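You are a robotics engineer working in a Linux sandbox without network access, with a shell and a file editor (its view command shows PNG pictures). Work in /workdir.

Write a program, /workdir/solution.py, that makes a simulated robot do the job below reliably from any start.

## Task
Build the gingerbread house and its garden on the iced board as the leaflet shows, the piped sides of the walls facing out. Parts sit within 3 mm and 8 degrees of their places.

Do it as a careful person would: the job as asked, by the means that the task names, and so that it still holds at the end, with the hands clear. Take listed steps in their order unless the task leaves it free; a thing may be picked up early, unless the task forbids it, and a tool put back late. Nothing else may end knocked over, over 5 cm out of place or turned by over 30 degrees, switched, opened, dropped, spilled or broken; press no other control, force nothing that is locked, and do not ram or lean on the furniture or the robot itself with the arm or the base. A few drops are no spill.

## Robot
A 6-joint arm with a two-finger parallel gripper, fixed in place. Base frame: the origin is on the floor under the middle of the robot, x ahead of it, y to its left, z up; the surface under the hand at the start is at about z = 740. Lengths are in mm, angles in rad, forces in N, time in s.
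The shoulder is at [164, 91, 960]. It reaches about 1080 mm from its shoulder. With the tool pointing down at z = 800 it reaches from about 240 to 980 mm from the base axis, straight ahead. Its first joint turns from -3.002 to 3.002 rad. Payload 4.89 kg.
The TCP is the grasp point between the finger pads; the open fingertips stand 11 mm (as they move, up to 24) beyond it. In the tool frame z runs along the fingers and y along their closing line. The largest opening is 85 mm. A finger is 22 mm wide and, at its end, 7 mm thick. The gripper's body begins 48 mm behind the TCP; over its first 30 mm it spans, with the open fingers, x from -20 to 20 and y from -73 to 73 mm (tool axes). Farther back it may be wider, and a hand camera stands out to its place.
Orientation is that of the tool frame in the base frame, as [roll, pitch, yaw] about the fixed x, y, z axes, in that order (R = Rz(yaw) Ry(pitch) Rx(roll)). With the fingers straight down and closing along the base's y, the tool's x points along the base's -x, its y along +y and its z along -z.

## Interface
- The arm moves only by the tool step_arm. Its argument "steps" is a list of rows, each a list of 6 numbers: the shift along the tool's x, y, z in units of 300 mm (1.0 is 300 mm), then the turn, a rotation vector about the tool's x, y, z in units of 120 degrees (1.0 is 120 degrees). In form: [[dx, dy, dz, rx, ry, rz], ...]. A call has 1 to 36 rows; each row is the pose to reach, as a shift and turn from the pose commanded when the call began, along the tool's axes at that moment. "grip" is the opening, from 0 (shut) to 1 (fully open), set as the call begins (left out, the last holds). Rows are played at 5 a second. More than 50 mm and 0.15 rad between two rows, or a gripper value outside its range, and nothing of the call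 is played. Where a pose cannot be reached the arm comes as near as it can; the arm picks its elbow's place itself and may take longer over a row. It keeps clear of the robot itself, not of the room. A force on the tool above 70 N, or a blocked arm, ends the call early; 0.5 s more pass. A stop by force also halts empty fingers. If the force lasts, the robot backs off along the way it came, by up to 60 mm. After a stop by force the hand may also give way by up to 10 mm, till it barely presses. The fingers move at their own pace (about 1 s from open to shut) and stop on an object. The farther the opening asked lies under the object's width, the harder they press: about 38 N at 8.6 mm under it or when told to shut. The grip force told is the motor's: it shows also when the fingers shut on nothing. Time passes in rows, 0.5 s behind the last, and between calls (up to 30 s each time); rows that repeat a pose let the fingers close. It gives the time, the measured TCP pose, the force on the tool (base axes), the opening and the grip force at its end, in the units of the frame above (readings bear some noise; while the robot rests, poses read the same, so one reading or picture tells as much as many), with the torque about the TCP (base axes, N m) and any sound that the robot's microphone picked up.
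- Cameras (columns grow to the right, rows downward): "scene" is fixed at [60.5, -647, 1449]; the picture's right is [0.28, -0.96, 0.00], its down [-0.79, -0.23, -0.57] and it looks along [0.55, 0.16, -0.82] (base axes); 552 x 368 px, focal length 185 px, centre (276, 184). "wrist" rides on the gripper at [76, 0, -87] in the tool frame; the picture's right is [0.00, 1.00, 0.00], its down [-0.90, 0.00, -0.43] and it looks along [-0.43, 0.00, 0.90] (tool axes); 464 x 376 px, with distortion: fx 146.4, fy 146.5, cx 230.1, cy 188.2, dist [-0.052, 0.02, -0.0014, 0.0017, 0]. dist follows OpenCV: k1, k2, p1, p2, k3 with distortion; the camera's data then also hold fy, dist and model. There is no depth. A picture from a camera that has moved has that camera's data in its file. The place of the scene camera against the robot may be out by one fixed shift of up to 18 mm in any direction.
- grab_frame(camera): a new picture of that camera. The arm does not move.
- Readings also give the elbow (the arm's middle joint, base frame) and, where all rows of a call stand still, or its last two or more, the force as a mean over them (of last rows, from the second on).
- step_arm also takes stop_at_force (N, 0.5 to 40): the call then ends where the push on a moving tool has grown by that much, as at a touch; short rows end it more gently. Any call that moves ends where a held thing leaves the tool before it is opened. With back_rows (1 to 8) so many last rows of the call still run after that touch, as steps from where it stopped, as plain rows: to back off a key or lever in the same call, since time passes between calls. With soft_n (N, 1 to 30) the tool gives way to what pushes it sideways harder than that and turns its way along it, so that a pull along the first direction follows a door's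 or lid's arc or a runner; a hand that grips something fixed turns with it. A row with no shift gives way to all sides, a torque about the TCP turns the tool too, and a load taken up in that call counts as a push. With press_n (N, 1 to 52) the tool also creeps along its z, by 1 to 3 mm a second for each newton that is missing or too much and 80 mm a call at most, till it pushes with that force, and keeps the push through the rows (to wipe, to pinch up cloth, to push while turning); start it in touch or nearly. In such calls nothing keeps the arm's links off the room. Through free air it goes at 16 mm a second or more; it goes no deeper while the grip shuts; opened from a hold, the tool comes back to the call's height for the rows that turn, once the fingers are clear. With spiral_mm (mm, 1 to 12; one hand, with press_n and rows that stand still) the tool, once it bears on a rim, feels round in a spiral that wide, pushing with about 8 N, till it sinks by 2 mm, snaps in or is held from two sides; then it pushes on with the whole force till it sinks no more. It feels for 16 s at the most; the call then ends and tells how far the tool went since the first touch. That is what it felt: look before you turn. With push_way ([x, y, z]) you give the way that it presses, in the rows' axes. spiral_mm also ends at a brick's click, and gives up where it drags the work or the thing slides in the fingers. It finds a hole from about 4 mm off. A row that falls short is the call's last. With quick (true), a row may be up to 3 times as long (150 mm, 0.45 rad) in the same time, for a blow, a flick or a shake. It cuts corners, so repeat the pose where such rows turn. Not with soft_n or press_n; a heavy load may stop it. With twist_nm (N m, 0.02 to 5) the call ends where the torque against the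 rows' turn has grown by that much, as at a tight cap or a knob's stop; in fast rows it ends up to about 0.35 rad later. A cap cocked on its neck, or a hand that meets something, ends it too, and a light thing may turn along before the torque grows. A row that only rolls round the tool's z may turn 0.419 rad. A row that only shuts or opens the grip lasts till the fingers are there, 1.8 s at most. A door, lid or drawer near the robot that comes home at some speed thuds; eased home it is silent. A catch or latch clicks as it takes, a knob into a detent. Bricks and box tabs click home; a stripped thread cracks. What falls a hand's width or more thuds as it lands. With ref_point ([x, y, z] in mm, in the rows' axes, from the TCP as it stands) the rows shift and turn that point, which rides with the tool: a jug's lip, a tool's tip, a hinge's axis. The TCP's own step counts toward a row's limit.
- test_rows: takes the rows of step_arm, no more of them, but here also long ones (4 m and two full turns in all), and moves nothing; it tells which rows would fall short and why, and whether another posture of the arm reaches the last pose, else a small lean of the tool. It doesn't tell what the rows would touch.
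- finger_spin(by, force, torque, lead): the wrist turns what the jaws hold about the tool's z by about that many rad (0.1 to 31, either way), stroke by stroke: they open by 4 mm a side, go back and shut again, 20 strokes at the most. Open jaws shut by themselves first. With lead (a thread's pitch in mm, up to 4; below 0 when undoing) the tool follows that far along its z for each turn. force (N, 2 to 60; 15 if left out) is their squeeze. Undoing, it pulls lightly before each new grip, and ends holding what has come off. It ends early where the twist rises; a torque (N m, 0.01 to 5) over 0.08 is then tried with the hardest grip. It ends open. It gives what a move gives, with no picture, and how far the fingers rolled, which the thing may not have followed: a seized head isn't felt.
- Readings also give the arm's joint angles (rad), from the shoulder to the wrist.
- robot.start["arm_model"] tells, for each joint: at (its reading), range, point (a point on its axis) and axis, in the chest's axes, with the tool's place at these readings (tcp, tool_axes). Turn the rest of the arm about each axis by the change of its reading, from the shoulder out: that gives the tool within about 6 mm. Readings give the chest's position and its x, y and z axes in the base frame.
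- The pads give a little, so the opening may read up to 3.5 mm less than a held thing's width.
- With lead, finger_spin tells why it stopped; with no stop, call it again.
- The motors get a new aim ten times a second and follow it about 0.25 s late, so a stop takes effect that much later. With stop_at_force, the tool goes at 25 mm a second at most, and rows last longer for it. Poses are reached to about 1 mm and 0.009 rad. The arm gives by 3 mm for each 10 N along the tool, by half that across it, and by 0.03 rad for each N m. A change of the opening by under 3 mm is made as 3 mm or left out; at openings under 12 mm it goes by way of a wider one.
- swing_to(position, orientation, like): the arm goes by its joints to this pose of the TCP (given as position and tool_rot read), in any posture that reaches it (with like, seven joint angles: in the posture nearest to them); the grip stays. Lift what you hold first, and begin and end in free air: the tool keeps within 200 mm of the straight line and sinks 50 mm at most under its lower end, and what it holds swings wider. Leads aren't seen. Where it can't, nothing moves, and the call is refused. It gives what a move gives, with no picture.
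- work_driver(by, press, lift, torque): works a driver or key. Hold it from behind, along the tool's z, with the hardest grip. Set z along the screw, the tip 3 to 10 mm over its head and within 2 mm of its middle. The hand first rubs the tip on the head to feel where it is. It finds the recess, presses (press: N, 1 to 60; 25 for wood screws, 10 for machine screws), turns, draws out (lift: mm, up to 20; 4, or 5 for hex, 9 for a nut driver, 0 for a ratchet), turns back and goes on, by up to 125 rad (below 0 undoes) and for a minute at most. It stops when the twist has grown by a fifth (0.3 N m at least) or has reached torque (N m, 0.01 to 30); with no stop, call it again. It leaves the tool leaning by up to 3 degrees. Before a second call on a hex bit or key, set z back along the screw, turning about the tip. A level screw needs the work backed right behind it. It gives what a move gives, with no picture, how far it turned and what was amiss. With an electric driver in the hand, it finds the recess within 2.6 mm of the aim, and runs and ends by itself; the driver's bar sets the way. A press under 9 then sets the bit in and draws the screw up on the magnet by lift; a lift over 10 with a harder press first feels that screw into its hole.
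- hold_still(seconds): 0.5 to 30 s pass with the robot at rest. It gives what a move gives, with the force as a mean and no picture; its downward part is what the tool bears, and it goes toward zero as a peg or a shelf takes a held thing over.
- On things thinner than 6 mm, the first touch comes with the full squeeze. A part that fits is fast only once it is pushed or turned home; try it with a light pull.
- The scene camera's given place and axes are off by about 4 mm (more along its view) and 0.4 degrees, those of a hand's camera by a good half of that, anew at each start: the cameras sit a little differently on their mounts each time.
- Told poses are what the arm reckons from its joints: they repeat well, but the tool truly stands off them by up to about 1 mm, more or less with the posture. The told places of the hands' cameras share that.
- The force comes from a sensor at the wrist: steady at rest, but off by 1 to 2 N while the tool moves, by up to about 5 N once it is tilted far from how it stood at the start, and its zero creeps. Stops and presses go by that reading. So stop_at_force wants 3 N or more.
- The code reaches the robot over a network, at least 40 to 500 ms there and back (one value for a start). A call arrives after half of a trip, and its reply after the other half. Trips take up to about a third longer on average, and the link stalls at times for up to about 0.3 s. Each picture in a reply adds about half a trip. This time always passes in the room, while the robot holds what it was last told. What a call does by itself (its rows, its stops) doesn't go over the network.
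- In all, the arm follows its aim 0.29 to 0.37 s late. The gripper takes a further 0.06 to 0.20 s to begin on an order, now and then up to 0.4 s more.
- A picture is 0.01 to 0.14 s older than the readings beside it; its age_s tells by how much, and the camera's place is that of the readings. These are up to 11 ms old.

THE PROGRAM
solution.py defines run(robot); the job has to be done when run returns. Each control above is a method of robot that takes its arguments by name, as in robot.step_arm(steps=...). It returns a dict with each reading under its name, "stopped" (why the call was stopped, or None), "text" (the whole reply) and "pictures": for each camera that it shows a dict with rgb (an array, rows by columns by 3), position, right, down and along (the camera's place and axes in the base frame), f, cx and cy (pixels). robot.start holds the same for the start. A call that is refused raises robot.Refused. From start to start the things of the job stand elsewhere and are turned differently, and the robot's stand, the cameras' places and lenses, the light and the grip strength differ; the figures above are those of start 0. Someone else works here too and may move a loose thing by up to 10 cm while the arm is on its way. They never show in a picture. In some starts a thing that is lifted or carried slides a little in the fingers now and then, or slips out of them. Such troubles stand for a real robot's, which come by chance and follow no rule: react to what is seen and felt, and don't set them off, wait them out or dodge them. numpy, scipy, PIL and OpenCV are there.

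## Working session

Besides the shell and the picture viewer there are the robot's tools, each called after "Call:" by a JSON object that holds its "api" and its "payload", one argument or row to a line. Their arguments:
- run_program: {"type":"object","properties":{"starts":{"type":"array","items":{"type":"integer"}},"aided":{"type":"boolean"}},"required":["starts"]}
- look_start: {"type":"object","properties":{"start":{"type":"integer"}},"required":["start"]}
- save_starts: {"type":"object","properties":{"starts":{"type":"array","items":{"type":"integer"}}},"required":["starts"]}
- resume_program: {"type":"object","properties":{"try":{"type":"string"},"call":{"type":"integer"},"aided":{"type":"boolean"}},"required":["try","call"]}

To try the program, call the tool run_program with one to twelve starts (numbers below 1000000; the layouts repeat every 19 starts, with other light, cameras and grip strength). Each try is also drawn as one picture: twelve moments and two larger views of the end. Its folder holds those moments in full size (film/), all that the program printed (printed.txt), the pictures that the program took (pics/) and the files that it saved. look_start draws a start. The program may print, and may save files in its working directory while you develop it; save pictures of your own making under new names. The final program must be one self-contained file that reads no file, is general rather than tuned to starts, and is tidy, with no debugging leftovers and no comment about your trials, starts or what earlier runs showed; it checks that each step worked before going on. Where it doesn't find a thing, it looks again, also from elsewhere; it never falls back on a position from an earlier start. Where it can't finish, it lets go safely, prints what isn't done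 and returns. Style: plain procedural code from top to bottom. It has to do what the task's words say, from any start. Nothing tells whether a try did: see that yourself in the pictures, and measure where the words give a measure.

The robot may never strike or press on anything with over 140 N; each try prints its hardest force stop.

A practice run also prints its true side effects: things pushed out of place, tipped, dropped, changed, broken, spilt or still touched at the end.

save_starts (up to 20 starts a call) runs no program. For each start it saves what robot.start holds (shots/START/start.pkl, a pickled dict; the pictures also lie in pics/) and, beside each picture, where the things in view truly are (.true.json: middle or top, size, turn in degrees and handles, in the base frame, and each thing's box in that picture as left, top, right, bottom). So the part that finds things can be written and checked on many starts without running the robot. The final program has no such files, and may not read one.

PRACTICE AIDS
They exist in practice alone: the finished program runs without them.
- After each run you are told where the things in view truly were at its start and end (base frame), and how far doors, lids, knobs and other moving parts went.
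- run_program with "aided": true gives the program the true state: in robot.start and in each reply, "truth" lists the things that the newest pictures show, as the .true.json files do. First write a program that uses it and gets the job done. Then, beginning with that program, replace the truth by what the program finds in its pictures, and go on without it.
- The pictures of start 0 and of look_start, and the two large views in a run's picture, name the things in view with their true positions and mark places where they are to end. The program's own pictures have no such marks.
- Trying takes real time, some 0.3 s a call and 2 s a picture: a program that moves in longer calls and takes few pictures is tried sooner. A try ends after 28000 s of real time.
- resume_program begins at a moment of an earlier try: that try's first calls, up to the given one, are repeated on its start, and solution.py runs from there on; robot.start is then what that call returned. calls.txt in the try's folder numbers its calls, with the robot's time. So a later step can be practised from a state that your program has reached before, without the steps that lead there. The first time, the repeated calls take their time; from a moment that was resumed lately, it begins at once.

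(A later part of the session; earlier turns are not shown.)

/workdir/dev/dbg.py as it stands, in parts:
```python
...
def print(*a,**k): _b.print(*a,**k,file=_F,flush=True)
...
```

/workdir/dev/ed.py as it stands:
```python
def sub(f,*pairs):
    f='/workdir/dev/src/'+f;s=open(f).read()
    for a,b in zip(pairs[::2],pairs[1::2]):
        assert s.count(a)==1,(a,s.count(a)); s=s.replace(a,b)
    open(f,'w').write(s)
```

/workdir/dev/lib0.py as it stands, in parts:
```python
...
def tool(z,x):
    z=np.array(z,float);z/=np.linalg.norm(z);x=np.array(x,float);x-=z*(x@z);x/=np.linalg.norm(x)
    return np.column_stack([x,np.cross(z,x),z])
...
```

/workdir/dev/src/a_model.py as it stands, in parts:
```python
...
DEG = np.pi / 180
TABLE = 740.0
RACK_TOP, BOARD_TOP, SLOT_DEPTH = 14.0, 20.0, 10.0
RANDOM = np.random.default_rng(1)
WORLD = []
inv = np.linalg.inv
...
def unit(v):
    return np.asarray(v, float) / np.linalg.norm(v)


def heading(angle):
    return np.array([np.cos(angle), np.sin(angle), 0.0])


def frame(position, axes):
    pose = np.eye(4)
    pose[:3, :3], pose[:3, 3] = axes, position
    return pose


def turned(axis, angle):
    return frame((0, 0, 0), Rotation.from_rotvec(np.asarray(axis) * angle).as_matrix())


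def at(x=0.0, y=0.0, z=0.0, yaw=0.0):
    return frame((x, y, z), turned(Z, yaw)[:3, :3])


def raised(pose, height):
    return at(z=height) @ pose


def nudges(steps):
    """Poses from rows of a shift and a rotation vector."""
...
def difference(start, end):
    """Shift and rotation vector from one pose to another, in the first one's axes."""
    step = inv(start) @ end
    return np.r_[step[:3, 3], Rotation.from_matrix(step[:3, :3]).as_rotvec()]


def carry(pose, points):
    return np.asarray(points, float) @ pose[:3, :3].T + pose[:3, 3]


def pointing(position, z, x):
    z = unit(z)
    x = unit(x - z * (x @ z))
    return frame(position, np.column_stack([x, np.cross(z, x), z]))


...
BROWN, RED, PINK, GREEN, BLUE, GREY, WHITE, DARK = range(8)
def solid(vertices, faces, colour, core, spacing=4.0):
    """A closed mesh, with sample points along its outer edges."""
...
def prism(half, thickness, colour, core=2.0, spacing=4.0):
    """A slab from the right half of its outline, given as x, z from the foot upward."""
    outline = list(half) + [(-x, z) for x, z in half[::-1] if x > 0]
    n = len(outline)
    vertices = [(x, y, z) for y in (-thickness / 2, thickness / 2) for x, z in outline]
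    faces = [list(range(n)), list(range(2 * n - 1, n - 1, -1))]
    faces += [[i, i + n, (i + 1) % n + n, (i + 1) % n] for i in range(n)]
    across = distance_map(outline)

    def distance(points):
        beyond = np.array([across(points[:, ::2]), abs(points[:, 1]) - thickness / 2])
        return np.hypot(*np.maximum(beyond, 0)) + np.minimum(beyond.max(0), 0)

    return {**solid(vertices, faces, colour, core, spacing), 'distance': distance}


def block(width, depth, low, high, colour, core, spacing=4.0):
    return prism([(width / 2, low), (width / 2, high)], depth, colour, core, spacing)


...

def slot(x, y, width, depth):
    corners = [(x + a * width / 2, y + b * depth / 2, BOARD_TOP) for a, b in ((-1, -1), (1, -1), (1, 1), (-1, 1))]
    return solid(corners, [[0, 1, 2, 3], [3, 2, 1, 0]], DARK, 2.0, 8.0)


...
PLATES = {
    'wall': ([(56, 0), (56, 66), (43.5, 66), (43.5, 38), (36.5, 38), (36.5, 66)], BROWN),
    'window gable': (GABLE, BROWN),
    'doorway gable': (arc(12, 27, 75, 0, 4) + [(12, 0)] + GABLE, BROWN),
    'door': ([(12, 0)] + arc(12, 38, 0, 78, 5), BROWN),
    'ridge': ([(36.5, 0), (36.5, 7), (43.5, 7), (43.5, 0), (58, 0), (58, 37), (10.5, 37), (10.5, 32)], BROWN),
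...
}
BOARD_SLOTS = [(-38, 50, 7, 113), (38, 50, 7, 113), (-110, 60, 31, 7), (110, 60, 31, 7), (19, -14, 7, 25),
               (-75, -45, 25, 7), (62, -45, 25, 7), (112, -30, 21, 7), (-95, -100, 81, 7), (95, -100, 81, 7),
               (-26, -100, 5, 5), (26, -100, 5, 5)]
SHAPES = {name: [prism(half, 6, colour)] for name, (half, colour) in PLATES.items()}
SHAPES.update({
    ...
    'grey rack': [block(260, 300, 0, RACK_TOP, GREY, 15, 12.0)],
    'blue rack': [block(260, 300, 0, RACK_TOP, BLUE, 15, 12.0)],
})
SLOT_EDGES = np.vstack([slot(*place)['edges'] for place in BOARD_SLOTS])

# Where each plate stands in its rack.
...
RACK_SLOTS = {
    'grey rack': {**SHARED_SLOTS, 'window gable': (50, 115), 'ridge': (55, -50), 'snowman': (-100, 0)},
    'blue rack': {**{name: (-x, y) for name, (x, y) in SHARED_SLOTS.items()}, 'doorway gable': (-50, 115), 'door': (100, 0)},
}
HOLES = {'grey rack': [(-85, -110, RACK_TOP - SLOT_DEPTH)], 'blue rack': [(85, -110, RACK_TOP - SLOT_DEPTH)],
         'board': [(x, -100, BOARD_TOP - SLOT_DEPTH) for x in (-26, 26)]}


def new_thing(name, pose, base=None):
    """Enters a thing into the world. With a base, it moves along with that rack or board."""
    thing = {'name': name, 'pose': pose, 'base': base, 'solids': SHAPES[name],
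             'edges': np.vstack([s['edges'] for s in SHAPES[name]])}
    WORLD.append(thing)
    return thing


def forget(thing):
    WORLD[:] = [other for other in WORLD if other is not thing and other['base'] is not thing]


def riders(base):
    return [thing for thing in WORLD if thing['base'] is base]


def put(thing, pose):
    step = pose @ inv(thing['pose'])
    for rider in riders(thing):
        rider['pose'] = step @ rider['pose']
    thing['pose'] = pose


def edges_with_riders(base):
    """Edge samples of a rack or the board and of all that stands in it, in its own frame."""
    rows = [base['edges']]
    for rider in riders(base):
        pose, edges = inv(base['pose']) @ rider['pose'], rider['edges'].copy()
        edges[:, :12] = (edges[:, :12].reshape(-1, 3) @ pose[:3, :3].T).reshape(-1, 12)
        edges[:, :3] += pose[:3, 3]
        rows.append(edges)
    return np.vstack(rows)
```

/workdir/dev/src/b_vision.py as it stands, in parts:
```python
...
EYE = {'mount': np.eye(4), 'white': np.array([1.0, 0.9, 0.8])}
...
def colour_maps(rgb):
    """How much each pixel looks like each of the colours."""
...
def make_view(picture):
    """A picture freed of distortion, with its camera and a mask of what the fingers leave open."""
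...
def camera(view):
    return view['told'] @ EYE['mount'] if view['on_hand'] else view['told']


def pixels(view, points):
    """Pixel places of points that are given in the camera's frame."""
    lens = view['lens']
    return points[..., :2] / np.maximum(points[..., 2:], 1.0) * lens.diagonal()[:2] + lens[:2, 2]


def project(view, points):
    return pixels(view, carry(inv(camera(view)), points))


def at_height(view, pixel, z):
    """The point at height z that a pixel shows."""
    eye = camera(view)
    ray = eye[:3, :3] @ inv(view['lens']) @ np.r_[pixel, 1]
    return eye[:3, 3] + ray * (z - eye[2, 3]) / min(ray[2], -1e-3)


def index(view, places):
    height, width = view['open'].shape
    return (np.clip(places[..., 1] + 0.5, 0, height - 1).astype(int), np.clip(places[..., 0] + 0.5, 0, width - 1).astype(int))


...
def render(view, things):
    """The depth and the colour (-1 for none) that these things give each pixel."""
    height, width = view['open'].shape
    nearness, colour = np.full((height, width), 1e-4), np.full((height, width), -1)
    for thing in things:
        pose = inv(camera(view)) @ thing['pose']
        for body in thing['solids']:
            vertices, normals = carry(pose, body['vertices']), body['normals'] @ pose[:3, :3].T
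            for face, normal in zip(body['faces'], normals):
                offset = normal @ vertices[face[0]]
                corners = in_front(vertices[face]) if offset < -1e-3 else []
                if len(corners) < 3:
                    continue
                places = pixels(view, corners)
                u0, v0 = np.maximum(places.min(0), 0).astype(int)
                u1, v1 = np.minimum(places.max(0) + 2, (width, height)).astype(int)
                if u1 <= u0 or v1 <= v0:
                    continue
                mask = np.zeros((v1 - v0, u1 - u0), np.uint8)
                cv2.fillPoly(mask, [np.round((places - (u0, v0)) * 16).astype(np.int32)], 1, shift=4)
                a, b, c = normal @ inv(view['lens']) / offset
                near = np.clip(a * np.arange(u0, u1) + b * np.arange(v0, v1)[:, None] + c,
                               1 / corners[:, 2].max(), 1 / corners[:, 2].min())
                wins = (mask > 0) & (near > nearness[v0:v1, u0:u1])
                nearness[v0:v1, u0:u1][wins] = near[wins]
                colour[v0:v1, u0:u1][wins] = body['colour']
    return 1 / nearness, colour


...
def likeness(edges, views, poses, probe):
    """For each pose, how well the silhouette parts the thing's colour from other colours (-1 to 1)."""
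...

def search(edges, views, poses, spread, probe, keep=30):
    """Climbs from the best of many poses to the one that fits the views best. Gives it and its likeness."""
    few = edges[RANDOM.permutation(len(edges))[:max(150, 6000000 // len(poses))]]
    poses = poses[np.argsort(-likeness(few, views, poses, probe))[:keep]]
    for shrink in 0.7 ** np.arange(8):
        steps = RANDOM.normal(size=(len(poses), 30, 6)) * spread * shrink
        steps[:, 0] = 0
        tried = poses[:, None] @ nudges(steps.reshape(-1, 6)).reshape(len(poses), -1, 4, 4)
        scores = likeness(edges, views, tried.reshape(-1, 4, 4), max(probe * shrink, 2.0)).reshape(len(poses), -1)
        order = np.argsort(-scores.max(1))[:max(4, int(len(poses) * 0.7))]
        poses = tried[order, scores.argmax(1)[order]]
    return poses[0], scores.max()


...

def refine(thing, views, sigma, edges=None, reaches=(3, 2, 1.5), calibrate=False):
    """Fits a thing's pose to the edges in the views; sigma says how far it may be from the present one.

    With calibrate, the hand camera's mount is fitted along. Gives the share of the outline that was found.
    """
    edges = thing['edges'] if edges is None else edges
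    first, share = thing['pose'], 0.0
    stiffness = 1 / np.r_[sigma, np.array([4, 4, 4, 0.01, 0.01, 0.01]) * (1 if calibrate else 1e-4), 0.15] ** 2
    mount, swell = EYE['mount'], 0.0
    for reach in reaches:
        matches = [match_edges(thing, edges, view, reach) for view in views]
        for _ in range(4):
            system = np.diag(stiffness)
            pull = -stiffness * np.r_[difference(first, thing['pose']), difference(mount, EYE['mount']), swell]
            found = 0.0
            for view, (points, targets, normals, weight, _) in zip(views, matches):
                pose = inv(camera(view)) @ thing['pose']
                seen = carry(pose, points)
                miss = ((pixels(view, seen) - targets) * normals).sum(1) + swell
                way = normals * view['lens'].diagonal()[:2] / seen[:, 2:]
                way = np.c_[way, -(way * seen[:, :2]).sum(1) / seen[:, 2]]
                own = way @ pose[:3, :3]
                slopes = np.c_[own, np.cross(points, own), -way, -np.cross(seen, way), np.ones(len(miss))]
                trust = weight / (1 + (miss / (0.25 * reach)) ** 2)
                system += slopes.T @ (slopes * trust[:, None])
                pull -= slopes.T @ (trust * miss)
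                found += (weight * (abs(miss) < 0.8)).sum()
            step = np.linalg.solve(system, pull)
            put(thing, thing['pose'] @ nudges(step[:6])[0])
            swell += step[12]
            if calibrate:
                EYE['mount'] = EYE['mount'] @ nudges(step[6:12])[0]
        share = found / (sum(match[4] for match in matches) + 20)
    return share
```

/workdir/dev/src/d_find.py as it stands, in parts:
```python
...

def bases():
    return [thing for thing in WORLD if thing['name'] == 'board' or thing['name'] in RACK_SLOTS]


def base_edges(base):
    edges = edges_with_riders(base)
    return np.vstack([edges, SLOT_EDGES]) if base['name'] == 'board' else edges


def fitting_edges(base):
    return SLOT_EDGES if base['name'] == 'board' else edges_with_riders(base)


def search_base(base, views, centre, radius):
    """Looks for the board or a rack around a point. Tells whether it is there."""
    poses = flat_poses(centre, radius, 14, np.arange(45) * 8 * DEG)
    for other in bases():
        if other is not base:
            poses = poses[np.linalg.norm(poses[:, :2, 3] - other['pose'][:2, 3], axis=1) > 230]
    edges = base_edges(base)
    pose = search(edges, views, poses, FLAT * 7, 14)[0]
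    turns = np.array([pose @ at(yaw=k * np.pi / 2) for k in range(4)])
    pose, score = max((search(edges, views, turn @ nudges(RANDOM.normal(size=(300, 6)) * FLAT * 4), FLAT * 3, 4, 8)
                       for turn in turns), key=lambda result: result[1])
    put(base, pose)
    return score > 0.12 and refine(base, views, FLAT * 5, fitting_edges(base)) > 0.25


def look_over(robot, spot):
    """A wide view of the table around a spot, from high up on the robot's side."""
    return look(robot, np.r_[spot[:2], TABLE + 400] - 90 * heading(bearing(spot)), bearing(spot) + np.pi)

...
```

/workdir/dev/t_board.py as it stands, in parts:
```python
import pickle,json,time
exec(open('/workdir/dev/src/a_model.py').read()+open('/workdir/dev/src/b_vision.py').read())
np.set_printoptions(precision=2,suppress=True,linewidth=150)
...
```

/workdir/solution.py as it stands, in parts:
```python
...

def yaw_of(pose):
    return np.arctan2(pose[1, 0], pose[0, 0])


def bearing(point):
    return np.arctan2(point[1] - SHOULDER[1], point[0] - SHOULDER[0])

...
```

View /workdir/m.png

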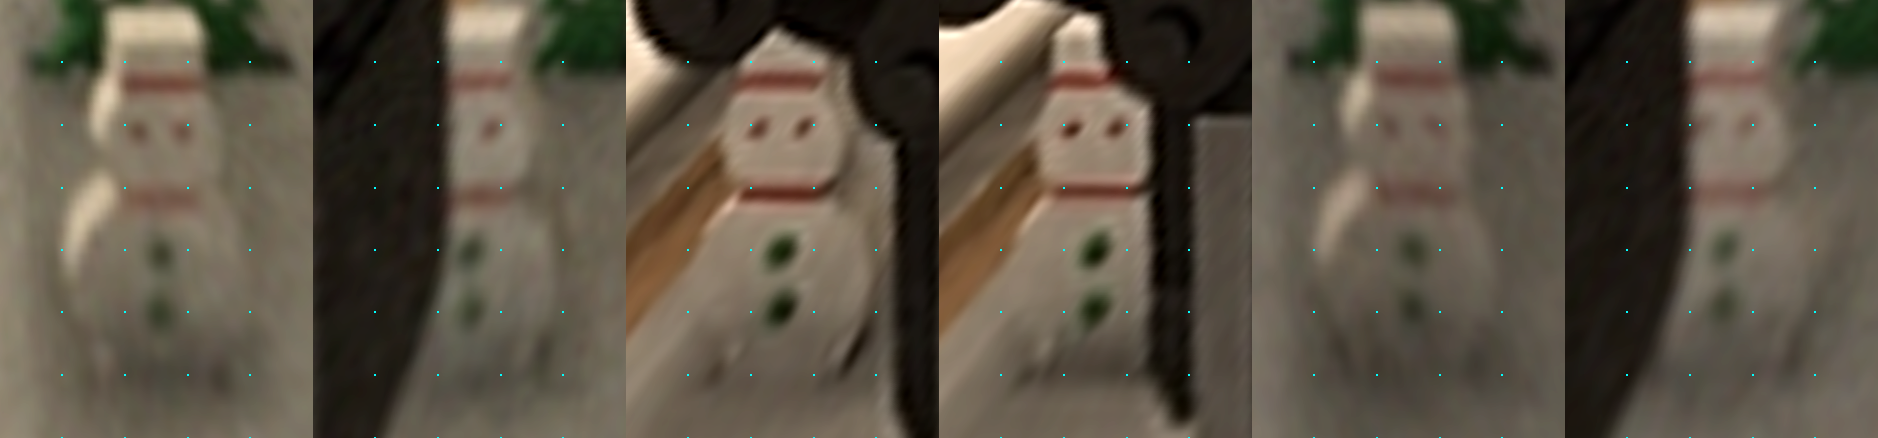

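```bash
cd /workdir && cp -r dev/src dev/src_old4 && cat > /tmp/e.py <<'E'
exec(open('dev/ed.py').read())
sub('a_model.py',
"""    return {**solid(vertices, faces, colour, core, spacing), 'distance': distance}
""","""    return {**solid(vertices, faces, colour, core, spacing), 'distance': distance, 'outline': np.float32(outline)}
""",
'''def slot(x, y, width, depth):
    corners = [(x + a * width / 2, y + b * depth / 2, BOARD_TOP) for a, b in ((-1, -1), (1, -1), (1, 1), (-1, 1))]
    return solid(corners, [[0, 1, 2, 3], [3, 2, 1, 0]], DARK, 2.0, 8.0)
''','''def dark_patch(pose, width, depth, spacing):
    """Edge samples of a dark rectangle, a slot or a mark, that shows toward the z of its pose."""
    corners = carry(pose, [(a * width / 2, b * depth / 2, 0) for a, b in ((-1, -1), (1, -1), (1, 1), (-1, 1))])
    edges = solid(corners, [[0, 1, 2, 3], [3, 2, 1, 0]], DARK, min(2.0, depth / 2), spacing)['edges']
    for normals in (edges[:, 6:9], edges[:, 9:12]):
        normals[normals @ pose[:3, 2] < 0] = 0
    return edges
''',
"""BOARD_SLOTS = [(-38, 50, 7, 113), (38, 50, 7, 113), (-110, 60, 31, 7), (110, 60, 31, 7), (19, -14, 7, 25),
               (-75, -45, 25, 7), (62, -45, 25, 7), (112, -30, 21, 7), (-95, -100, 81, 7), (95, -100, 81, 7),
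               (-26, -100, 5, 5), (26, -100, 5, 5)]
""","",
"""SLOT_EDGES = np.vstack([slot(*place)['edges'] for place in BOARD_SLOTS])
""","""EDGES = {name: np.vstack([body['edges'] for body in bodies]) for name, bodies in SHAPES.items()}
EDGES['snowman'] = np.vstack([EDGES['snowman']] + [
    dark_patch(at(0, 3 * side, z) @ turned(X, -side * np.pi / 2), width, height, 2.0)
    for side in (1, -1) for z, width, height in ((57.2, 13, 2.4), (39, 13, 2.4), (29.7, 4, 4), (20.2, 4, 4))])
CORNERS = {name: np.vstack([body['vertices'] for body in bodies]) for name, bodies in SHAPES.items()}
SKINS = {name: np.vstack([CORNERS[name], EDGES[name][:, :3]]) for name in SHAPES}
PIPED = ('wall', 'window gable', 'doorway gable')
""",
"""HOLES = {'grey rack': [(-85, -110, RACK_TOP - SLOT_DEPTH)], 'blue rack': [(85, -110, RACK_TOP - SLOT_DEPTH)],
         'board': [(x, -100, BOARD_TOP - SLOT_DEPTH) for x in (-26, 26)]}
""","""
# The slots and holes of the racks and the board: x, y, length along x, length along y.
SLOTS = {rack: [(x, y, 2 * max(a for a, z in PLATES[name][0] if z == 0) + 1, 7) for name, (x, y) in places.items()]
         + [(-85 if rack == 'grey rack' else 85, -110, 5, 5)] for rack, places in RACK_SLOTS.items()}
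SLOTS['board'] = [(-38, 50, 7, 113), (38, 50, 7, 113), (-110, 60, 31, 7), (110, 60, 31, 7), (19, -14, 7, 25),
                  (-75, -45, 25, 7), (62, -45, 25, 7), (112, -30, 21, 7), (-95, -100, 81, 7), (95, -100, 81, 7),
                  (-26, -100, 5, 5), (26, -100, 5, 5)]
TOPS = {'board': BOARD_TOP, 'grey rack': RACK_TOP, 'blue rack': RACK_TOP}
SLOT_EDGES = {name: np.vstack([dark_patch(at(x, y, TOPS[name]), width, depth, 8.0) for x, y, width, depth in slots])
              for name, slots in SLOTS.items()}


def centroid(name):
    \"\"\"Where a part balances, in its own frame.\"\"\"
    if name not in PLATES:
        return 3 * Z if name == 'roof' else 0 * Z
    moments = cv2.moments(SHAPES[name][0]['outline'])
    return Z * moments['m01'] / moments['m00']


# ---------------------------------------------------------------- what stands where
""",
"""    thing = {'name': name, 'pose': pose, 'base': base, 'solids': SHAPES[name],
             'edges': np.vstack([s['edges'] for s in SHAPES[name]])}
""","""    thing = {'name': name, 'pose': pose, 'base': base}
""",
"""    rows = [base['edges']]
    for rider in riders(base):
        pose, edges = inv(base['pose']) @ rider['pose'], rider['edges'].copy()
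""","""    rows = [EDGES[base['name']]]
    for rider in riders(base):
        pose, edges = inv(base['pose']) @ rider['pose'], EDGES[rider['name']].copy()
""",
"""def riders(base):
""",'''def bases():
    return [thing for thing in WORLD if thing['name'] in SLOTS]


def racks():
    return [thing for thing in WORLD if thing['name'] in RACK_SLOTS]


def nearest_base(point):
    return min(bases(), key=lambda base: np.linalg.norm((base['pose'][:3, 3] - point)[:2]))


def support_heights(points):
    """Heights of the table, rack or board under points."""
    heights = np.full(len(points), TABLE)
    for base in bases():
        top = SHAPES[base['name']][0]['vertices'].max(0)
        heights[(abs(carry(inv(base['pose']), points)[:, :2]) < top[:2]).all(1)] = TABLE + top[2]
    return heights


def corners_of(thing):
    return carry(thing['pose'], CORNERS[thing['name']])


def middle_of(thing):
    return carry(thing['pose'], centroid(thing['name']))


def riders(base):
''',
"""def carry(pose, points):
""","""def yaw_of(pose):
    return np.arctan2(pose[1, 0], pose[0, 0])


def carry(pose, points):
""")
sub('b_vision.py',
"for body in thing['solids']:","for body in SHAPES[thing['name']]:",
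'''def refine(thing, views, sigma, edges=None, reaches=(3, 2, 1.5), calibrate=False):
    """Fits a thing's pose to the edges in the views; sigma says how far it may be from the present one.

    With calibrate, the hand camera's mount is fitted along. Gives the share of the outline that was found.
    """
    edges = thing['edges'] if edges is None else edges
    first, share = thing['pose'], 0.0
''','''def refine(thing, views, sigma, edges=None, reaches=(3, 2, 1.5), pivot=None, calibrate=False):
    """Fits a thing's pose to the edges in the views. Gives the share of the outline that was found.

    sigma says how far the pose may be off, at a pivot given in the thing's frame or else at its middle.
    With calibrate, the hand camera's mount is fitted along.
    """
    edges = EDGES[thing['name']] if edges is None else edges
    pivot = at(*centroid(thing['name'])) if pivot is None else pivot
    first, share = thing['pose'] @ pivot, 0.0
''',
"np.r_[difference(first, thing['pose']), difference","np.r_[difference(first, thing['pose'] @ pivot), difference",
"""                pose = inv(camera(view)) @ thing['pose']
                seen = carry(pose, points)
""","""                pose, points = inv(camera(view)) @ thing['pose'] @ pivot, carry(inv(pivot), points)
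                seen = carry(pose, points)
""",
"put(thing, thing['pose'] @ nudges(step[:6])[0])","put(thing, thing['pose'] @ pivot @ nudges(step[:6])[0] @ inv(pivot))",
"""        share = found / (sum(match[4] for match in matches) + 20)
    return share
""",'''        share = found / (sum(match[4] for match in matches) + 20)
    return share


def coverage(thing, views):
    """The share of the pixels at which a thing should show that do have its colour; 1 if it is hidden."""
    hits = total = 10
    for view in views:
        depth, colour = render(view, [thing])
        shown = (colour >= 0) & (colour < GREY) & view['open'] & (depth < render(view, WORLD)[0] + 0.1)
        hits += (view['maps'][:, shown][colour[shown], np.arange(shown.sum())] > 0.3).sum()
        total += shown.sum()
    return hits / total
''')
E
python /tmp/e.py && cat > dev/src/c_arm.py <<'E'
# ---------------------------------------------------------------- the arm

SHOULDER = np.array([60.0, 0.0, 960.0])
CAMERA_ON_HAND = np.array([76.0, 0.0, -87.0])
BALL = np.array([heading(turn * DEG) * np.cos(rise * DEG) + Z * np.sin(rise * DEG)
                 for rise in (-80, -55, -28, 0) for turn in range(0, 360, 30)])

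# The last readings, the commanded pose (aim), the held part and its pose in the tool's frame (grip).
ARM = {'held': None}


class Failed(Exception):
    """A step could not be done."""


class Dropped(Exception):
    """The held part has left the fingers."""


def wrist(position, z):
    """The axes of the fifth and the fourth joint, how far the arm is stretched, and the wrist's radius."""
    centre = position - 242 * z - SHOULDER
    radius = np.hypot(centre[0], centre[1])
    side = heading(np.arctan2(centre[1], centre[0]) - np.arcsin(134 / max(radius, 135)) + np.pi / 2)
    out = unit(np.cross(z, side))
    return out, side, np.linalg.norm(centre - 134 * side - 100 * out), radius


def roll_of(pose):
    """The last joint's angle, whose range ends near 0 and a full turn less a little."""
    out = wrist(pose[:3, 3], pose[:3, 2])[0]
    return np.arctan2(np.cross(out, pose[:3, 2]) @ pose[:3, 0], out @ pose[:3, 0]) % (2 * np.pi)


def reachable(pose):
    stretch, radius = wrist(pose[:3, 3], pose[:3, 2])[2:]
    return stretch < 805 and radius > 260 and abs(roll_of(pose) - np.pi) < 166 * DEG and pose[2, 2] < -0.4


def bearing(point):
    return np.arctan2(point[1] - SHOULDER[1], point[0] - SHOULDER[0])


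def between(start, end, step, count=None):
    """Rows from one pose to another: the TCP goes straight, and the last joint stays within its range."""
    rolls = roll_of(start), roll_of(end)

    def part_way(share):
        position = start[:3, 3] + (end[:3, 3] - start[:3, 3]) * share
        z = unit(start[:3, 2] + (end[:3, 2] - start[:3, 2]) * share)
        out, roll = wrist(position, z)[0], rolls[0] + (rolls[1] - rolls[0]) * share
        return pointing(position, z, np.cos(roll) * out + np.sin(roll) * np.cross(out, z))

    if not count:
        marks = [part_way(share) for share in np.linspace(0, 1, 9)]
        turn = 8 * max(np.linalg.norm(difference(a, b)[3:]) for a, b in zip(marks, marks[1:]))
        count = max(1, int(np.ceil(max(np.linalg.norm(end[:3, 3] - start[:3, 3]) / step, turn / 0.138))))
    return [part_way((k + 1) / count) for k in range(count)]


def take_reading(reply):
    ARM['pose'] = frame(reply['position'], Rotation.from_euler('xyz', reply['tool_rot']).as_matrix())
    ARM['opening'], ARM['squeeze'], ARM['stopped'] = reply['opening'], reply['finger_force'], reply.get('stopped') or ''


def reset_aim():
    ARM['aim'], ARM['doubt'] = ARM['pose'], np.diag([0.3, 0.3, 0.3, 0.002, 0.002, 0.002]) ** 2


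def track_aim(aim, free):
    """Keeps the estimate of the commanded pose, from which all rows count, true to the readings in free air."""
    step = inv(ARM['aim']) @ aim
    back = step[:3, :3].T
    lever = np.block([[back, -back @ np.cross(np.eye(3), step[:3, 3])], [np.zeros((3, 3)), back]])
    doubt = lever @ ARM['doubt'] @ lever.T + np.diag([0.04, 0.04, 0.04, 1e-4, 1e-4, 1e-4]) ** 2
    if free:
        gain = doubt @ inv(doubt + np.diag([0.5, 0.5, 0.5, 0.004, 0.004, 0.004]) ** 2)
        aim, doubt = aim @ nudges(gain @ difference(aim, ARM['pose']))[0], doubt - gain @ doubt
    ARM['aim'], ARM['doubt'] = aim, doubt


def check_hold():
    if ARM['held'] and ('left the tool' in ARM['stopped'] or ARM['opening'] < 1.5 or ARM['squeeze'] < 0.5):
        raise Dropped


def play(robot, poses, free=False, **options):
    """Plays poses as rows. Tells whether all were played."""
    for first in range(0, len(poses), 36):
        batch = poses[first:first + 36]
        rows = [(difference(ARM['aim'], pose) / ([300] * 3 + [120 * DEG] * 3)).tolist() for pose in batch]
        take_reading(robot.step_arm(steps=rows, **options))
        miss, way = difference(batch[-1], ARM['pose']), difference(ARM['aim'], batch[-1])
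        reached = not ARM['stopped'] and np.linalg.norm(miss[:3]) < (4 if free else 12) and np.linalg.norm(miss[3:]) < 0.08
        if reached:
            track_aim(batch[-1], free and first + 36 >= len(poses))
        elif "row's line" in ARM['stopped']:
            share = difference(ARM['aim'], ARM['pose'])[:3] @ way[:3] / (way[:3] @ way[:3])
            track_aim(ARM['aim'] @ nudges(way * share)[0], False)
            ARM['doubt'] += np.diag([0.2, 0.2, 0.2, 0, 0, 0]) ** 2
        else:
            reset_aim()
        check_hold()
        if not reached:
            return False
    return True


def move(robot, *targets, step=45.0, rest=1, free=False, **options):
    poses = []
    for target in targets:
        poses += between(poses[-1] if poses else ARM['aim'], target, step)
    return play(robot, poses + poses[-1:] * rest, free, **options)


def set_fingers(robot, opening):
    play(robot, [ARM['aim']] * 3, grip=min(opening / 85, 1))


def tip_length(opening):
    """How far the fingertips stand beyond the TCP."""
    return 24.5 - 57.15 * (1 - np.sqrt(1 - (opening / 114.3 - 0.1) ** 2))


@lru_cache(maxsize=None)
def hand_points(opening):
    """Points on the skin of the fingers, the gripper and its camera, in the tool's frame."""
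    half, tip = opening / 2, tip_length(opening)
    sections = [(tip - back, 11, half, half + 7 + back * 0.12) for back in (0, 3, 6, 10, 14, 18, 23, 28, 33, 38)]
    sections += [(z, 20, 0, min(73, half + y))
                 for z, y in ((tip - 44, 24), (-28, 31), (-34, 36), (-41, 42), (-48, 48), (-55, 55), (-62, 62), (-70, 64), (-78, 66))]
    points = [(x, side * y, z) for z, width, near, far in sections for side in (-1, 1)
              for x in np.linspace(-width, width, 5) for y in np.linspace(near, far, 3 + int(far - near) // 10)]
    points += [heading(a) * r + Z * z for z, r in ((-80, 40), (-100, 42), (-125, 42), (-150, 45), (-190, 50))
               for a in np.arange(18) * 20 * DEG]
    points += [CAMERA_ON_HAND + (x, y, z) for x in (-30, -18, -5, 6, 18) for y in (-22, -11, 0, 11, 22) for z in (-30, 8)]
    return np.array(points)


def wrist_points(tool):
    """Points on the underside of the wrist's joints, with the tool at this pose."""
    out, side = wrist(tool[:3, 3], tool[:3, 2])[:2]
    centre = tool[:3, 3] - 242 * tool[:3, 2]
    joints = [centre + a * out + b * side for a, b in ((20, 0), (-40, 0), (-100, 15), (-100, -65), (-100, -145))]
    return np.vstack([joint + 48 * BALL for joint in joints])


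def distance_from(bodies, points):
    """The least distance of these points from the bodies, negative inside, 25 at the most."""
    least = 25.0
    for body in bodies:
        near = ((points > body['vertices'].min(0) - least) & (points < body['vertices'].max(0) + least)).all(1)
        if near.any():
            least = min(least, body['distance'](points[near]).min())
        if least < 0:
            break
    return least


def clearance(points, *ignored):
    """The least distance of these points from the table and from all things."""
    least = points[:, 2].min() - TABLE
    low, high = points.min(0) - 25, points.max(0) + 25
    for thing in WORLD:
        corners = corners_of(thing)
        if least > 0 and (corners.max(0) > low).all() and (corners.min(0) < high).all() and all(thing is not i for i in ignored):
            least = min(least, distance_from(SHAPES[thing['name']], carry(inv(thing['pose']), points)))
    return least


def map_cell(points):
    return np.clip(points[..., :2] / 4 + 350.5, 0, 699).astype(np.int32)


def skyline(ignored):
    """A map of how high things stand on the table, each widened by a margin."""
    heights = np.full((700, 700), TABLE + BOARD_TOP, np.float32)
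    shapes = [corners_of(thing) for thing in WORLD if thing is not ignored]
    for corners in sorted(shapes, key=lambda corners: corners[:, 2].max()):
        cv2.fillConvexPoly(heights, cv2.convexHull(map_cell(corners)), max(corners[:, 2].max(), TABLE + BOARD_TOP))
    return cv2.dilate(heights, np.ones((7, 7), np.uint8)).T


def height_over(heights, points):
    return (points[:, 2] - heights[tuple(map_cell(points).T)]).min()


def overhead(pose, height):
    """The pose lifted to that height, drawn in toward the robot where the arm is too short for it."""
    pose = raised(pose, max(0, height - pose[2, 3]))
    while wrist(pose[:3, 3], pose[:3, 2])[2] > 808:
        pose = at(*unit((SHOULDER - pose[:3, 3]) * (1, 1, 0)) * 4) @ pose
    return pose


def route(start, end, opening):
    """Rows that go up, across and down again, as high as the hand and what it holds need to pass over everything."""
    points = [hand_points(round(ARM['opening'])), hand_points(round(opening))]
    if ARM['held']:
        points.append(carry(ARM['grip'], SKINS[ARM['held']['name']]))
    points, heights = np.vstack(points), skyline(ARM['held'])
    rows = [start] + between(start, end, 40)
    fine = [start] + [pose for a, b in zip(rows, rows[1:]) for pose in between(a, b, 0, 4)]
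    needs = [pose[2, 3] + 12 - height_over(heights, np.vstack([carry(pose, points), wrist_points(pose)])) for pose in fine]
    levels = np.array([max(*needs[max(0, 4 * k - 4):4 * k + 5], pose[2, 3]) for k, pose in enumerate(rows)])
    levels = np.minimum(np.maximum.accumulate(levels), np.maximum.accumulate(levels[::-1])[::-1])
    stops = [overhead(pose, level) for pose, level in zip(rows, levels)]
    poses = [start]
    for k, stop in enumerate(stops + [end]):
        if np.linalg.norm(difference(poses[-1], stop) * (1, 1, 1, 100, 100, 100)) > 0.5:
            poses += between(poses[-1], stop, 48) + [stop] * (k == 0 or k == len(stops) - 1)
    return poses[1:]


def travel(robot, target, opening=None):
    """Goes to a pose in free air, over everything on the way."""
    options = {} if opening is None else {'grip': opening / 85}
    for _ in range(2):
        poses = route(ARM['aim'], target, opening or ARM['opening'])
        while poses and np.allclose(poses[-1], target, atol=1e-6):
            poses.pop()
        if play(robot, poses + [target] * 3, True, **options):
            return
        move(robot, overhead(ARM['aim'], ARM['aim'][2, 3] + 30))
    raise Failed('the arm is blocked')


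def snap(robot):
    return make_view(robot.grab_frame(camera='wrist')['pictures']['wrist'])


def viewpoint(eye, azimuth):
    """A pose that has the camera at eye, looking down, on that side of the tool or as near to it as can be reached."""
    outward = unit((eye - SHOULDER) * (1, 1, 0))
    for pull in range(0, 500, 30):
        for lean in (0, 0.2):
            for change in (0, 180, 25, -25, 155, -155, 55, -55, 90, -90):
                pose = pointing((0, 0, 0), outward * lean - Z, heading(azimuth + change * DEG))
                pose[:3, 3] = eye - outward * pull * np.sign((eye - SHOULDER) @ outward - 550) - pose[:3, :3] @ CAMERA_ON_HAND
                while reachable(pose):
                    if clearance(carry(pose, hand_points(round(ARM['opening'])))) > 12:
                        return pose
                    pose = raised(pose, 10)
    raise Failed('a place to look from is out of reach')


def look(robot, eye, azimuth):
    travel(robot, viewpoint(eye, azimuth))
    return snap(robot)


def look_twice(robot, spot, height, azimuth):
    """Two pictures from above a spot, one from either side of the line through it along the azimuth."""
    azimuth += np.pi * (heading(azimuth) @ ARM['aim'][:3, 0] < 0)
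    eyes = [np.r_[spot[:2], height] + 55 * heading(azimuth + side * np.pi / 2) for side in (1, -1)]
    return [look(robot, eye, azimuth) for eye in sorted(eyes, key=lambda eye: np.linalg.norm(eye - ARM['aim'][:3, 3]))]


E
```

```text
(no output)
```

```bash
cd /workdir && cat > dev/src/d_find.py <<'E'
# ---------------------------------------------------------------- finding the board and the racks

# How far a pose may be off: on the table, anywhere, and standing in a slot.
FLAT = np.array([1, 1, 1e-4, 1e-6, 1e-6, 0.01])
FREE = np.array([1, 1, 1, 0.05, 0.05, 0.05])
IN_SLOT = np.array([1.5, 0.6, 0.1, 0.04, 0.002, 0.01])


def flat_poses(centre, radius, step, yaws):
    span = np.arange(-radius, radius + 1, step)
    x, y, yaw = (a.ravel() for a in np.meshgrid(span, span, yaws))
    return nudges(np.c_[centre[0] + x, centre[1] + y, TABLE + 0 * x, 0 * x, 0 * x, yaw][np.hypot(x, y) <= radius])


def fit_base(base, views, doubt):
    """Fits the board by its slots, a rack also by its outline and what stands in it. Tells whether it is there."""
    edges, before = SLOT_EDGES[base['name']], base['pose']
    if base['name'] != 'board':
        edges = np.vstack([edges, edges_with_riders(base)])
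    if refine(base, views, FLAT * doubt, edges) > 0.25:
        return True
    put(base, before)
    return False


def search_base(base, views, centre, radius):
    """Looks for the board or a rack around a point. Tells whether it is there."""
    poses, before = flat_poses(centre, radius, 14, np.arange(45) * 8 * DEG), base['pose']
    for other in bases():
        if other is not base:
            poses = poses[np.linalg.norm(poses[:, :2, 3] - other['pose'][:2, 3], axis=1) > 230]
    edges = edges_with_riders(base)
    if base['name'] == 'board':
        edges = np.vstack([edges, SLOT_EDGES['board']])
    pose = search(edges, views, poses, FLAT * 7, 14)[0]
    turns = np.array([pose @ at(yaw=k * np.pi / 2) for k in range(4)])
    pose, score = max((search(edges, views, turn @ nudges(RANDOM.normal(size=(300, 6)) * FLAT * 4), FLAT * 3, 4, 8)
                       for turn in turns), key=lambda result: result[1])
    put(base, pose)
    if score > 0.12 and fit_base(base, views, 5):
        return True
    put(base, before)
    return False


def look_over(robot, spot):
    """A wide view of the table around a spot, from high up on the robot's side."""
    return look(robot, np.r_[spot[:2], TABLE + 400] - 90 * heading(bearing(spot)), bearing(spot) + np.pi)


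def find_board(robot):
    """Finds the board, and learns from it the camera's true mount and the colour of white."""
    board = new_thing('board', at())
    scene = make_view(robot.start['pictures']['scene'])
    guess = search(SHAPES['board'][0]['edges'], [scene], flat_poses(SHOULDER, 900, 30, np.arange(12) * 15 * DEG),
                   FLAT * 14, 25, 60)[0]
    ahead = bearing(ARM['pose'][:3, 3])
    for spot in [guess[:3, 3]] + [SHOULDER + 620 * heading(ahead + turn * DEG) for turn in (0, -35, 35, -70, 70)]:
        overview = look_over(robot, spot)
        if not search_base(board, [overview], spot, 260):
            continue
        icing = carry(board['pose'], RANDOM.uniform((-130, -100, BOARD_TOP), (130, 100, BOARD_TOP), (500, 3)))
        white = np.median(overview['rgb'][index(overview, project(overview, icing))], 0)
        EYE['white'], EYE['mount'] = white / white[0], np.eye(4)
        overview['maps'] = colour_maps(overview['rgb'])
        centre, views = board['pose'][:3, 3], []
        for turn, height in ((140, 190), (80, 260), (20, 190), (290, 190), (230, 260), (185, 190)):
            azimuth = bearing(centre) + turn * DEG
            views.append(look(robot, centre + Z * height + 20 * heading(azimuth), azimuth))
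        if refine(board, views, FLAT * 10, SLOT_EDGES['board'], (5, 4, 3, 2, 1.5, 1.5), calibrate=True) > 0.6:
            return board, [overview] + views
    raise Failed('the board was not found')


def find_rack(robot, name, board, views):
    """Finds a rack with the plates in it, and adds the pictures taken of it to the views."""
    rack = new_thing(name, at(z=TABLE))
    for part, (x, y) in RACK_SLOTS[name].items():
        new_thing(part, at(x, y, TABLE + RACK_TOP - SLOT_DEPTH), rack)
    centre = board['pose'][:3, 3]
    for turn in (None, -30, 30, 0):
        wide = views[0] if turn is None else look_over(robot, SHOULDER + 640 * heading(bearing(centre) + turn * DEG))
        if search_base(rack, [wide], centre, 520):
            near = [look(robot, carry(rack['pose'], (x, y, 260)), yaw_of(rack['pose'])) for x, y in ((110, -70), (-30, -20))]
            if fit_base(rack, near, 5):
                views += near
                return
    raise Failed(f'the {name} was not found')


def fence_off_leaflet():
    """Marks the far side of the table, where the leaflet stands, as closed to the hand."""
    first, second = (rack['pose'][:3, 3] for rack in racks())
    away = unit(np.cross(Z, second - first))
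    away *= np.sign(away @ (first - SHOULDER))
    edge = max(((corners_of(rack) - first) @ away).max() for rack in racks())
    new_thing('backdrop', pointing((first + second) / 2 + away * (edge + 85 + 200), Z, np.cross(away, Z)))


# ---------------------------------------------------------------- finding the parts

def main_colour(name):
    """The colour by which a part is sighted: the snowman shows by its buttons."""
    return GREEN if name == 'snowman' else SHAPES[name][0]['colour']


def resting_attitudes(name):
    """The ways a part lies on a level top, apart from turns about the vertical."""
    if name in PLATES:
        return [turned(X, np.pi / 2), turned(X, -np.pi / 2)]
    if name == 'chimney':
        return [at()] + [turned(axis, np.pi / 2) for axis in (X, -X, Y, -Y)]
    return [at()] if name == 'roof' else [turned(X, 80.2 * DEG)]


def unexplained(view, thing):
    """The view with all known parts but this one masked out."""
    known = render(view, [other for other in WORLD if other is not thing and other['name'] not in SLOTS])[1] >= 0
    return {**view, 'open': view['open'] & (cv2.dilate(known.astype(np.uint8), np.ones((5, 5), np.uint8)) == 0)}


def patches(view, name):
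    """Patches that a part could account for, by colour and size: the middle's pixel and place of each."""
    sizes = np.sort(np.ptp(CORNERS[name], axis=0))
    level, least = (0.12, 4) if name == 'snowman' else (0.5, 0.06 * sizes[1] * sizes[2])
    mask = ((view['maps'][main_colour(name)] > level) & view['open']).astype(np.uint8)
    _, _, stats, middles = cv2.connectedComponentsWithStats(cv2.morphologyEx(mask, cv2.MORPH_CLOSE, np.ones((5, 5), np.uint8)))
    found = []
    for stat, middle in zip(stats[1:], middles[1:]):
        point = at_height(view, middle, TABLE + 22)
        area = stat[4] * (carry(inv(camera(view)), point)[2] / view['lens'][0, 0]) ** 2
        if least < area < 3 * sizes[1] * sizes[2] and np.linalg.norm(point - nearest_base(point)['pose'][:3, 3]) < 400:
            found.append((middle, point))
    return found


def likely_poses(name, view, pixel, count=16000):
    """Random poses that put a part at a pixel, most of them resting on what is under it."""
    resting = np.array(resting_attitudes(name))
    poses = nudges(np.c_[np.zeros((count, 5)), RANDOM.uniform(-np.pi, np.pi, count)]) @ resting[RANDOM.integers(len(resting), size=count)]
    tumbled = RANDOM.random(count) < 0.65
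    poses[tumbled, :3, :3] = Rotation.from_quat(RANDOM.normal(size=(tumbled.sum(), 4))).as_matrix()
    lift = -(poses[:, 2, :3] @ (CORNERS[name] - centroid(name)).T).min(1)
    lift += tumbled * (RANDOM.random(count) < 0.3) * RANDOM.uniform(-10, 90, count)
    eye, point = camera(view)[:3, 3], at_height(view, pixel, TABLE + 22)
    scatter = RANDOM.normal(size=(count, 3)) * (1, 1, 0) * RANDOM.uniform(2, 11, (count, 1))
    heights = support_heights(point + scatter) + lift
    middles = eye + (point - eye) * ((heights - eye[2]) / (point[2] - eye[2]))[:, None] + scatter
    poses[:, :3, 3] = middles - poses[:, :3, :3] @ centroid(name)
    return poses


def sightings(name, views, thing=None):
    """Poses at which a part of this kind seems to lie, the likeliest first; near the thing, if one is given."""
    views = [unexplained(view, thing) for view in views]
    edges = SHAPES[name][0]['edges'] if name == 'lollipop' else EDGES[name]
    seeds = sorted(((np.linalg.norm(point - camera(view)[:3, 3]), pixel, point, view)
                    for view in views for pixel, point in patches(view, name)), key=lambda seed: seed[0])
    tried, found = [], []
    for _, pixel, point, view in seeds:
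        far_off = thing and np.linalg.norm((point - middle_of(thing))[:2]) > 80
        if far_off or len(tried) > 11 or any(np.linalg.norm(point - other) < 12 for other in tried):
            continue
        tried.append(point)
        witnesses = [other for other in views if other is view or other['open'][index(other, project(other, point))]]
        witnesses = views if thing else sorted(witnesses, key=lambda other: np.linalg.norm(camera(other)[:3, 3] - point))[:4]
        pose, score = search(edges, witnesses, likely_poses(name, view, pixel), FREE * (2.5, 2.5, 2.5, 1.6, 1.6, 1.6), 5, 40,
                             at(*centroid(name)))
        found.append((pose, score * len(witnesses) / (len(witnesses) + 0.3)))
    poses = [pose for pose, score in sorted(found, key=lambda result: -result[1]) if score > 0.12]
    return [pose for k, pose in enumerate(poses) if all(np.linalg.norm(pose[:3, 3] - other[:3, 3]) > 12 for other in poses[:k])]


def levelled(thing):
    """The pose of a part that lies nearly flat on the table, a rack or the board, squared up; else None."""
    name, pose = thing['name'], thing['pose'].copy()
    up = max((attitude[2, :3] for attitude in resting_attitudes(name)), key=lambda up: up @ pose[2, :3])
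    if up @ pose[2, :3] < np.cos((4 if name in PLATES or name == 'roof' else 8) * DEG):
        return None
    middle = middle_of(thing)
    pose[:3, :3] = turned(np.cross(pose[:3, :3] @ up, Z), 1)[:3, :3] @ pose[:3, :3]
    pose[:3, 3] = middle - pose[:3, :3] @ centroid(name)
    gap = carry(pose, CORNERS[name])[:, 2].min() - support_heights([middle])[0]
    return raised(pose, -gap) if abs(gap) < 3 else None


def fit_lollipop(lollipop, views):
    """Fits the ball, then the stick: in a hole if there is one under it, else wherever it shows."""
    ball, stick = (body['edges'] for body in SHAPES['lollipop'])
    share = refine(lollipop, views, FREE * (4, 4, 4, 1e-4, 1e-4, 1e-4), ball)
    centre = lollipop['pose'][:3, 3]
    for foot in holes(bases()):
        if np.linalg.norm(centre - foot - 41 * Z) < 7:
            lollipop['pose'] = pointing(centre, centre - foot, X)
            return share
    poses = np.array([at(*centre, yaw * DEG) @ turned(X, tilt * DEG) for yaw in range(0, 360, 5) for tilt in range(35, 175, 4)])
    tips = centre - 41 * poses[:, :3, 2]
    lollipop['pose'] = search(stick, views, poses[tips[:, 2] > support_heights(tips) - 1.5], FREE * (0.1, 0.1, 0.1, 1, 1, 0), 2, 12)[0]
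    share = min(share, refine(lollipop, views, FREE * (1, 1, 1, 1, 1, 1e-4)))
    centre, axis = lollipop['pose'][:3, 3], lollipop['pose'][:3, 2]
    lollipop['pose'] = pointing(centre, axis, np.cross(Z, axis))
    return share


def holes(places):
    """The floors of the holes for lollipops in these racks or boards."""
    return [carry(base['pose'], (x, y, TOPS[base['name']] - SLOT_DEPTH))
            for base in places for x, y, width, depth in SLOTS[base['name']] if width == depth]


def fit_loose(thing, views):
    """Fits a part whose pose is roughly known. Gives how well it fits, from 0 to 1."""
    if thing['name'] == 'lollipop':
        share = fit_lollipop(thing, views)
    else:
        share = refine(thing, views, FREE * 4, reaches=(4, 3, 2, 1.5, 1.5))
    free, level = thing['pose'], levelled(thing)
    if level is not None:
        thing['pose'] = level
        level_share = refine(thing, views, FLAT * (2, 2, 1, 1, 1, 5), pivot=inv(level) @ at(*middle_of(thing)), reaches=(2, 1.5, 1.5))
        if level_share < 0.88 * share:
            thing['pose'] = free
        share = max(share, level_share)
    return share * coverage(thing, views)


def look_alikes(name, pose):
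    """A pose and the other one in which the part looks much the same."""
    if name in PLATES:
        return [pose, pose @ at(z=CORNERS[name][:, 2].max()) @ turned(Y, np.pi)]
    return [pose, pose @ at(yaw=np.pi / 2)] if name == 'chimney' else [pose]


def close_views(robot, thing, azimuth):
    return look_twice(robot, middle_of(thing), max(corners_of(thing)[:, 2].max() + 130, TABLE + 175), azimuth)


def stand_in_slot(plate, views):
    """If a plate stands upright in a slot of a rack, it becomes one of that rack's plates."""
    rack = nearest_base(plate['pose'][:3, 3])
    pose = inv(rack['pose']) @ plate['pose']
    x, y, z = pose[:3, 3]
    for slot_x, slot_y, length, _ in SLOTS[rack['name']] if rack['name'] in RACK_SLOTS else []:
        if pose[2, 2] > 0.98 and abs(pose[0, 0]) > 0.997 and abs(x - slot_x) < length / 2 and np.hypot(y - slot_y, z - RACK_TOP + SLOT_DEPTH) < 3:
            plate['base'] = rack
            plate['pose'] = rack['pose'] @ at(x, slot_y, RACK_TOP - SLOT_DEPTH, np.pi * (pose[0, 0] < 0))
            refine(plate, views, IN_SLOT, pivot=at())


def examine(robot, name, guess):
    """Takes a close look for a part near a guessed pose. Enters it into the world and gives it, if it is there."""
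    thing, views = new_thing(name, guess), []
    for turn in (90, 0):
        views += close_views(robot, thing, yaw_of(nearest_base(guess[:3, 3])['pose']) + turn * DEG)
        results = []
        for start in [thing['pose']] + sightings(name, views, thing)[:2]:
            for thing['pose'] in look_alikes(name, start):
                results.append((fit_loose(thing, views), thing['pose']))
        score, thing['pose'] = max(results, key=lambda result: result[0])
        if name not in PLATES and score > 0.45 and (name == 'lollipop' or levelled(thing) is not None):
            return thing
    if score < 0.25:
        forget(thing)
        return None
    if name in PLATES:
        stand_in_slot(thing, views)
    return thing


def seek(robot, name, spot):
    """Looks for a part around a spot, then over each rack and the board. Gives it, or None."""
    yaw = yaw_of(nearest_base(spot)['pose'])
    elsewhere = sorted((carry(base['pose'], (0, y, 0)) for base in bases() for y in (-150, 50)),
                       key=lambda place: np.linalg.norm(place - spot))
    for place, turn in [(spot, 90), (spot, 0)] + [(place, 90) for place in elsewhere]:
        views = look_twice(robot, place, TABLE + 290, yaw + turn * DEG)
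        for guess in sightings(name, views)[:2]:
            thing = examine(robot, name, guess)
            if thing:
                return thing
    return None


def find_loose(robot, name, count, views):
    """Enters up to count loose parts of a kind into the world: sighted in the views and confirmed from close by."""
    found = []
    for guess in sightings(name, views)[:count + 2]:
        if len(found) < count and all(np.linalg.norm(guess[:3, 3] - other['pose'][:3, 3]) > 18 for other in found):
            found += filter(None, [examine(robot, name, guess)])
    for rack in racks()[len(found):count]:
        seek(robot, name, carry(rack['pose'], (0, -150, 0)))


def piping(plate, views, side):
    """The share of a standing plate's face, on that side along its y, that is not bare biscuit."""
    body = SHAPES[plate['name']][0]
    points = RANDOM.uniform((-60, 0, 14), (60, 0, 90), (3000, 3))
    points = carry(plate['pose'], points[body['distance'](points) < -2.9] + 3 * side * Y)
    bare = [1.0]
    for view in views:
        if carry(inv(plate['pose']), camera(view)[:3, 3])[1] * side > 25:
            seen = carry(inv(camera(view)), points)
            places = index(view, pixels(view, seen))
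            bare += list(view['maps'][BROWN][places][view['open'][places] & (render(view, WORLD)[0][places] > seen[:, 2] - 8)])
    return 1 - np.mean(bare)


def confirm(robot, thing):
    """Looks whether a part stands in its rack or on the board as believed, and corrects its pose."""
    name, base = thing['name'], thing['base']
    azimuth = yaw_of(thing['pose'] if name in PLATES else base['pose'] @ at(yaw=np.pi / 2))
    views = close_views(robot, thing, azimuth)
    if not fit_base(base, views, 2):
        search_base(base, [look_over(robot, base['pose'][:3, 3])], base['pose'][:3, 3], 140)
        views = close_views(robot, thing, azimuth)
        fit_base(base, views, 4)
    if name == 'lollipop':
        share = fit_lollipop(thing, views)
    elif base['name'] == 'board':
        share = refine(thing, views, FREE * (1.5, 1.5, 1.5, 0.6, 0.3, 0.4))
    else:
        share = refine(thing, views, IN_SLOT, pivot=at())
    if name in PIPED and piping(thing, views, 1) > piping(thing, views, -1) + 0.03:
        thing['pose'] = thing['pose'] @ at(yaw=np.pi)
    return share > 0.2 and coverage(thing, views) > 0.5


def locate(robot, thing):
    """Finds a part anew: where it is believed to be, or else wherever it is. Gives it, or None."""
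    name, believed = thing['name'], thing['pose']
    if thing['base'] and confirm(robot, thing):
        return thing
    forget(thing)
    return examine(robot, name, believed) or seek(robot, name, believed[:3, 3])


E
cat > /tmp/e.py <<'E'
exec(open('dev/ed.py').read())
sub('a_model.py',"""    'blue rack': [block(260, 300, 0, RACK_TOP, BLUE, 15, 12.0)],
""","""    'blue rack': [block(260, 300, 0, RACK_TOP, BLUE, 15, 12.0)],
    'backdrop': [block(1300, 400, 0, 270, GREY, 15, 400.0)],
""")
sub('b_vision.py','''def search(edges, views, poses, spread, probe, keep=30):
    """Climbs from the best of many poses to the one that fits the views best. Gives it and its likeness."""
    few = edges[RANDOM.permutation(len(edges))[:max(150, 6000000 // len(poses))]]
''','''def search(edges, views, poses, spread, probe, keep=30, pivot=np.eye(4)):
    """Climbs from the best of many poses to the one that fits the views best. Gives it and its likeness."""
    few = edges[RANDOM.permutation(len(edges))[:150]]
''',"poses[:, None] @ nudges(steps.reshape(-1, 6)).reshape(len(poses), -1, 4, 4)","poses[:, None] @ (pivot @ nudges(steps.reshape(-1, 6)) @ inv(pivot)).reshape(len(poses), -1, 4, 4)")
E
python /tmp/e.py; python - <<'E'
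import glob
exec(''.join(open(f).read() for f in sorted(glob.glob('/workdir/dev/src/[a-d]_*.py'))))
print({k:len(v) for k,v in EDGES.items()}); print(SLOTS['grey rack']); print({n:centroid(n)[2].round(1) for n in PLATES})
E
```

```text
{'wall': 258, 'window gable': 304, 'doorway gable': 352, 'door': 112, 'ridge': 206, 'forked tree': 188, 'pointed tree': 182, 'man': 184, 'snowman': 270, 'fence': 214, 'roof': 360, 'chimney': 208, 'lollipop': 290, 'board': 124, 'grey rack': 196, 'blue rack': 196, 'backdrop': 24}
[(55, 55, 113, 7), (65, 0, 81, 7), (-35, 0, 25, 7), (-85, 55, 61, 7), (-85, 115, 31, 7), (50, 115, 105, 7), (55, -50, 117, 7), (-100, 0, 21, 7), (-85, -110, 5, 5)]
{'wall': np.float64(31.9), 'window gable': np.float64(37.7), 'doorway gable': np.float64(40.4), 'door': np.float64(23.7), 'ridge': np.float64(18.4), 'forked tree': np.float64(29.8), 'pointed tree': np.float64(29.4), 'man': np.float64(32.4), 'snowman': np.float64(29.3), 'fence': np.float64(16.4)}
```

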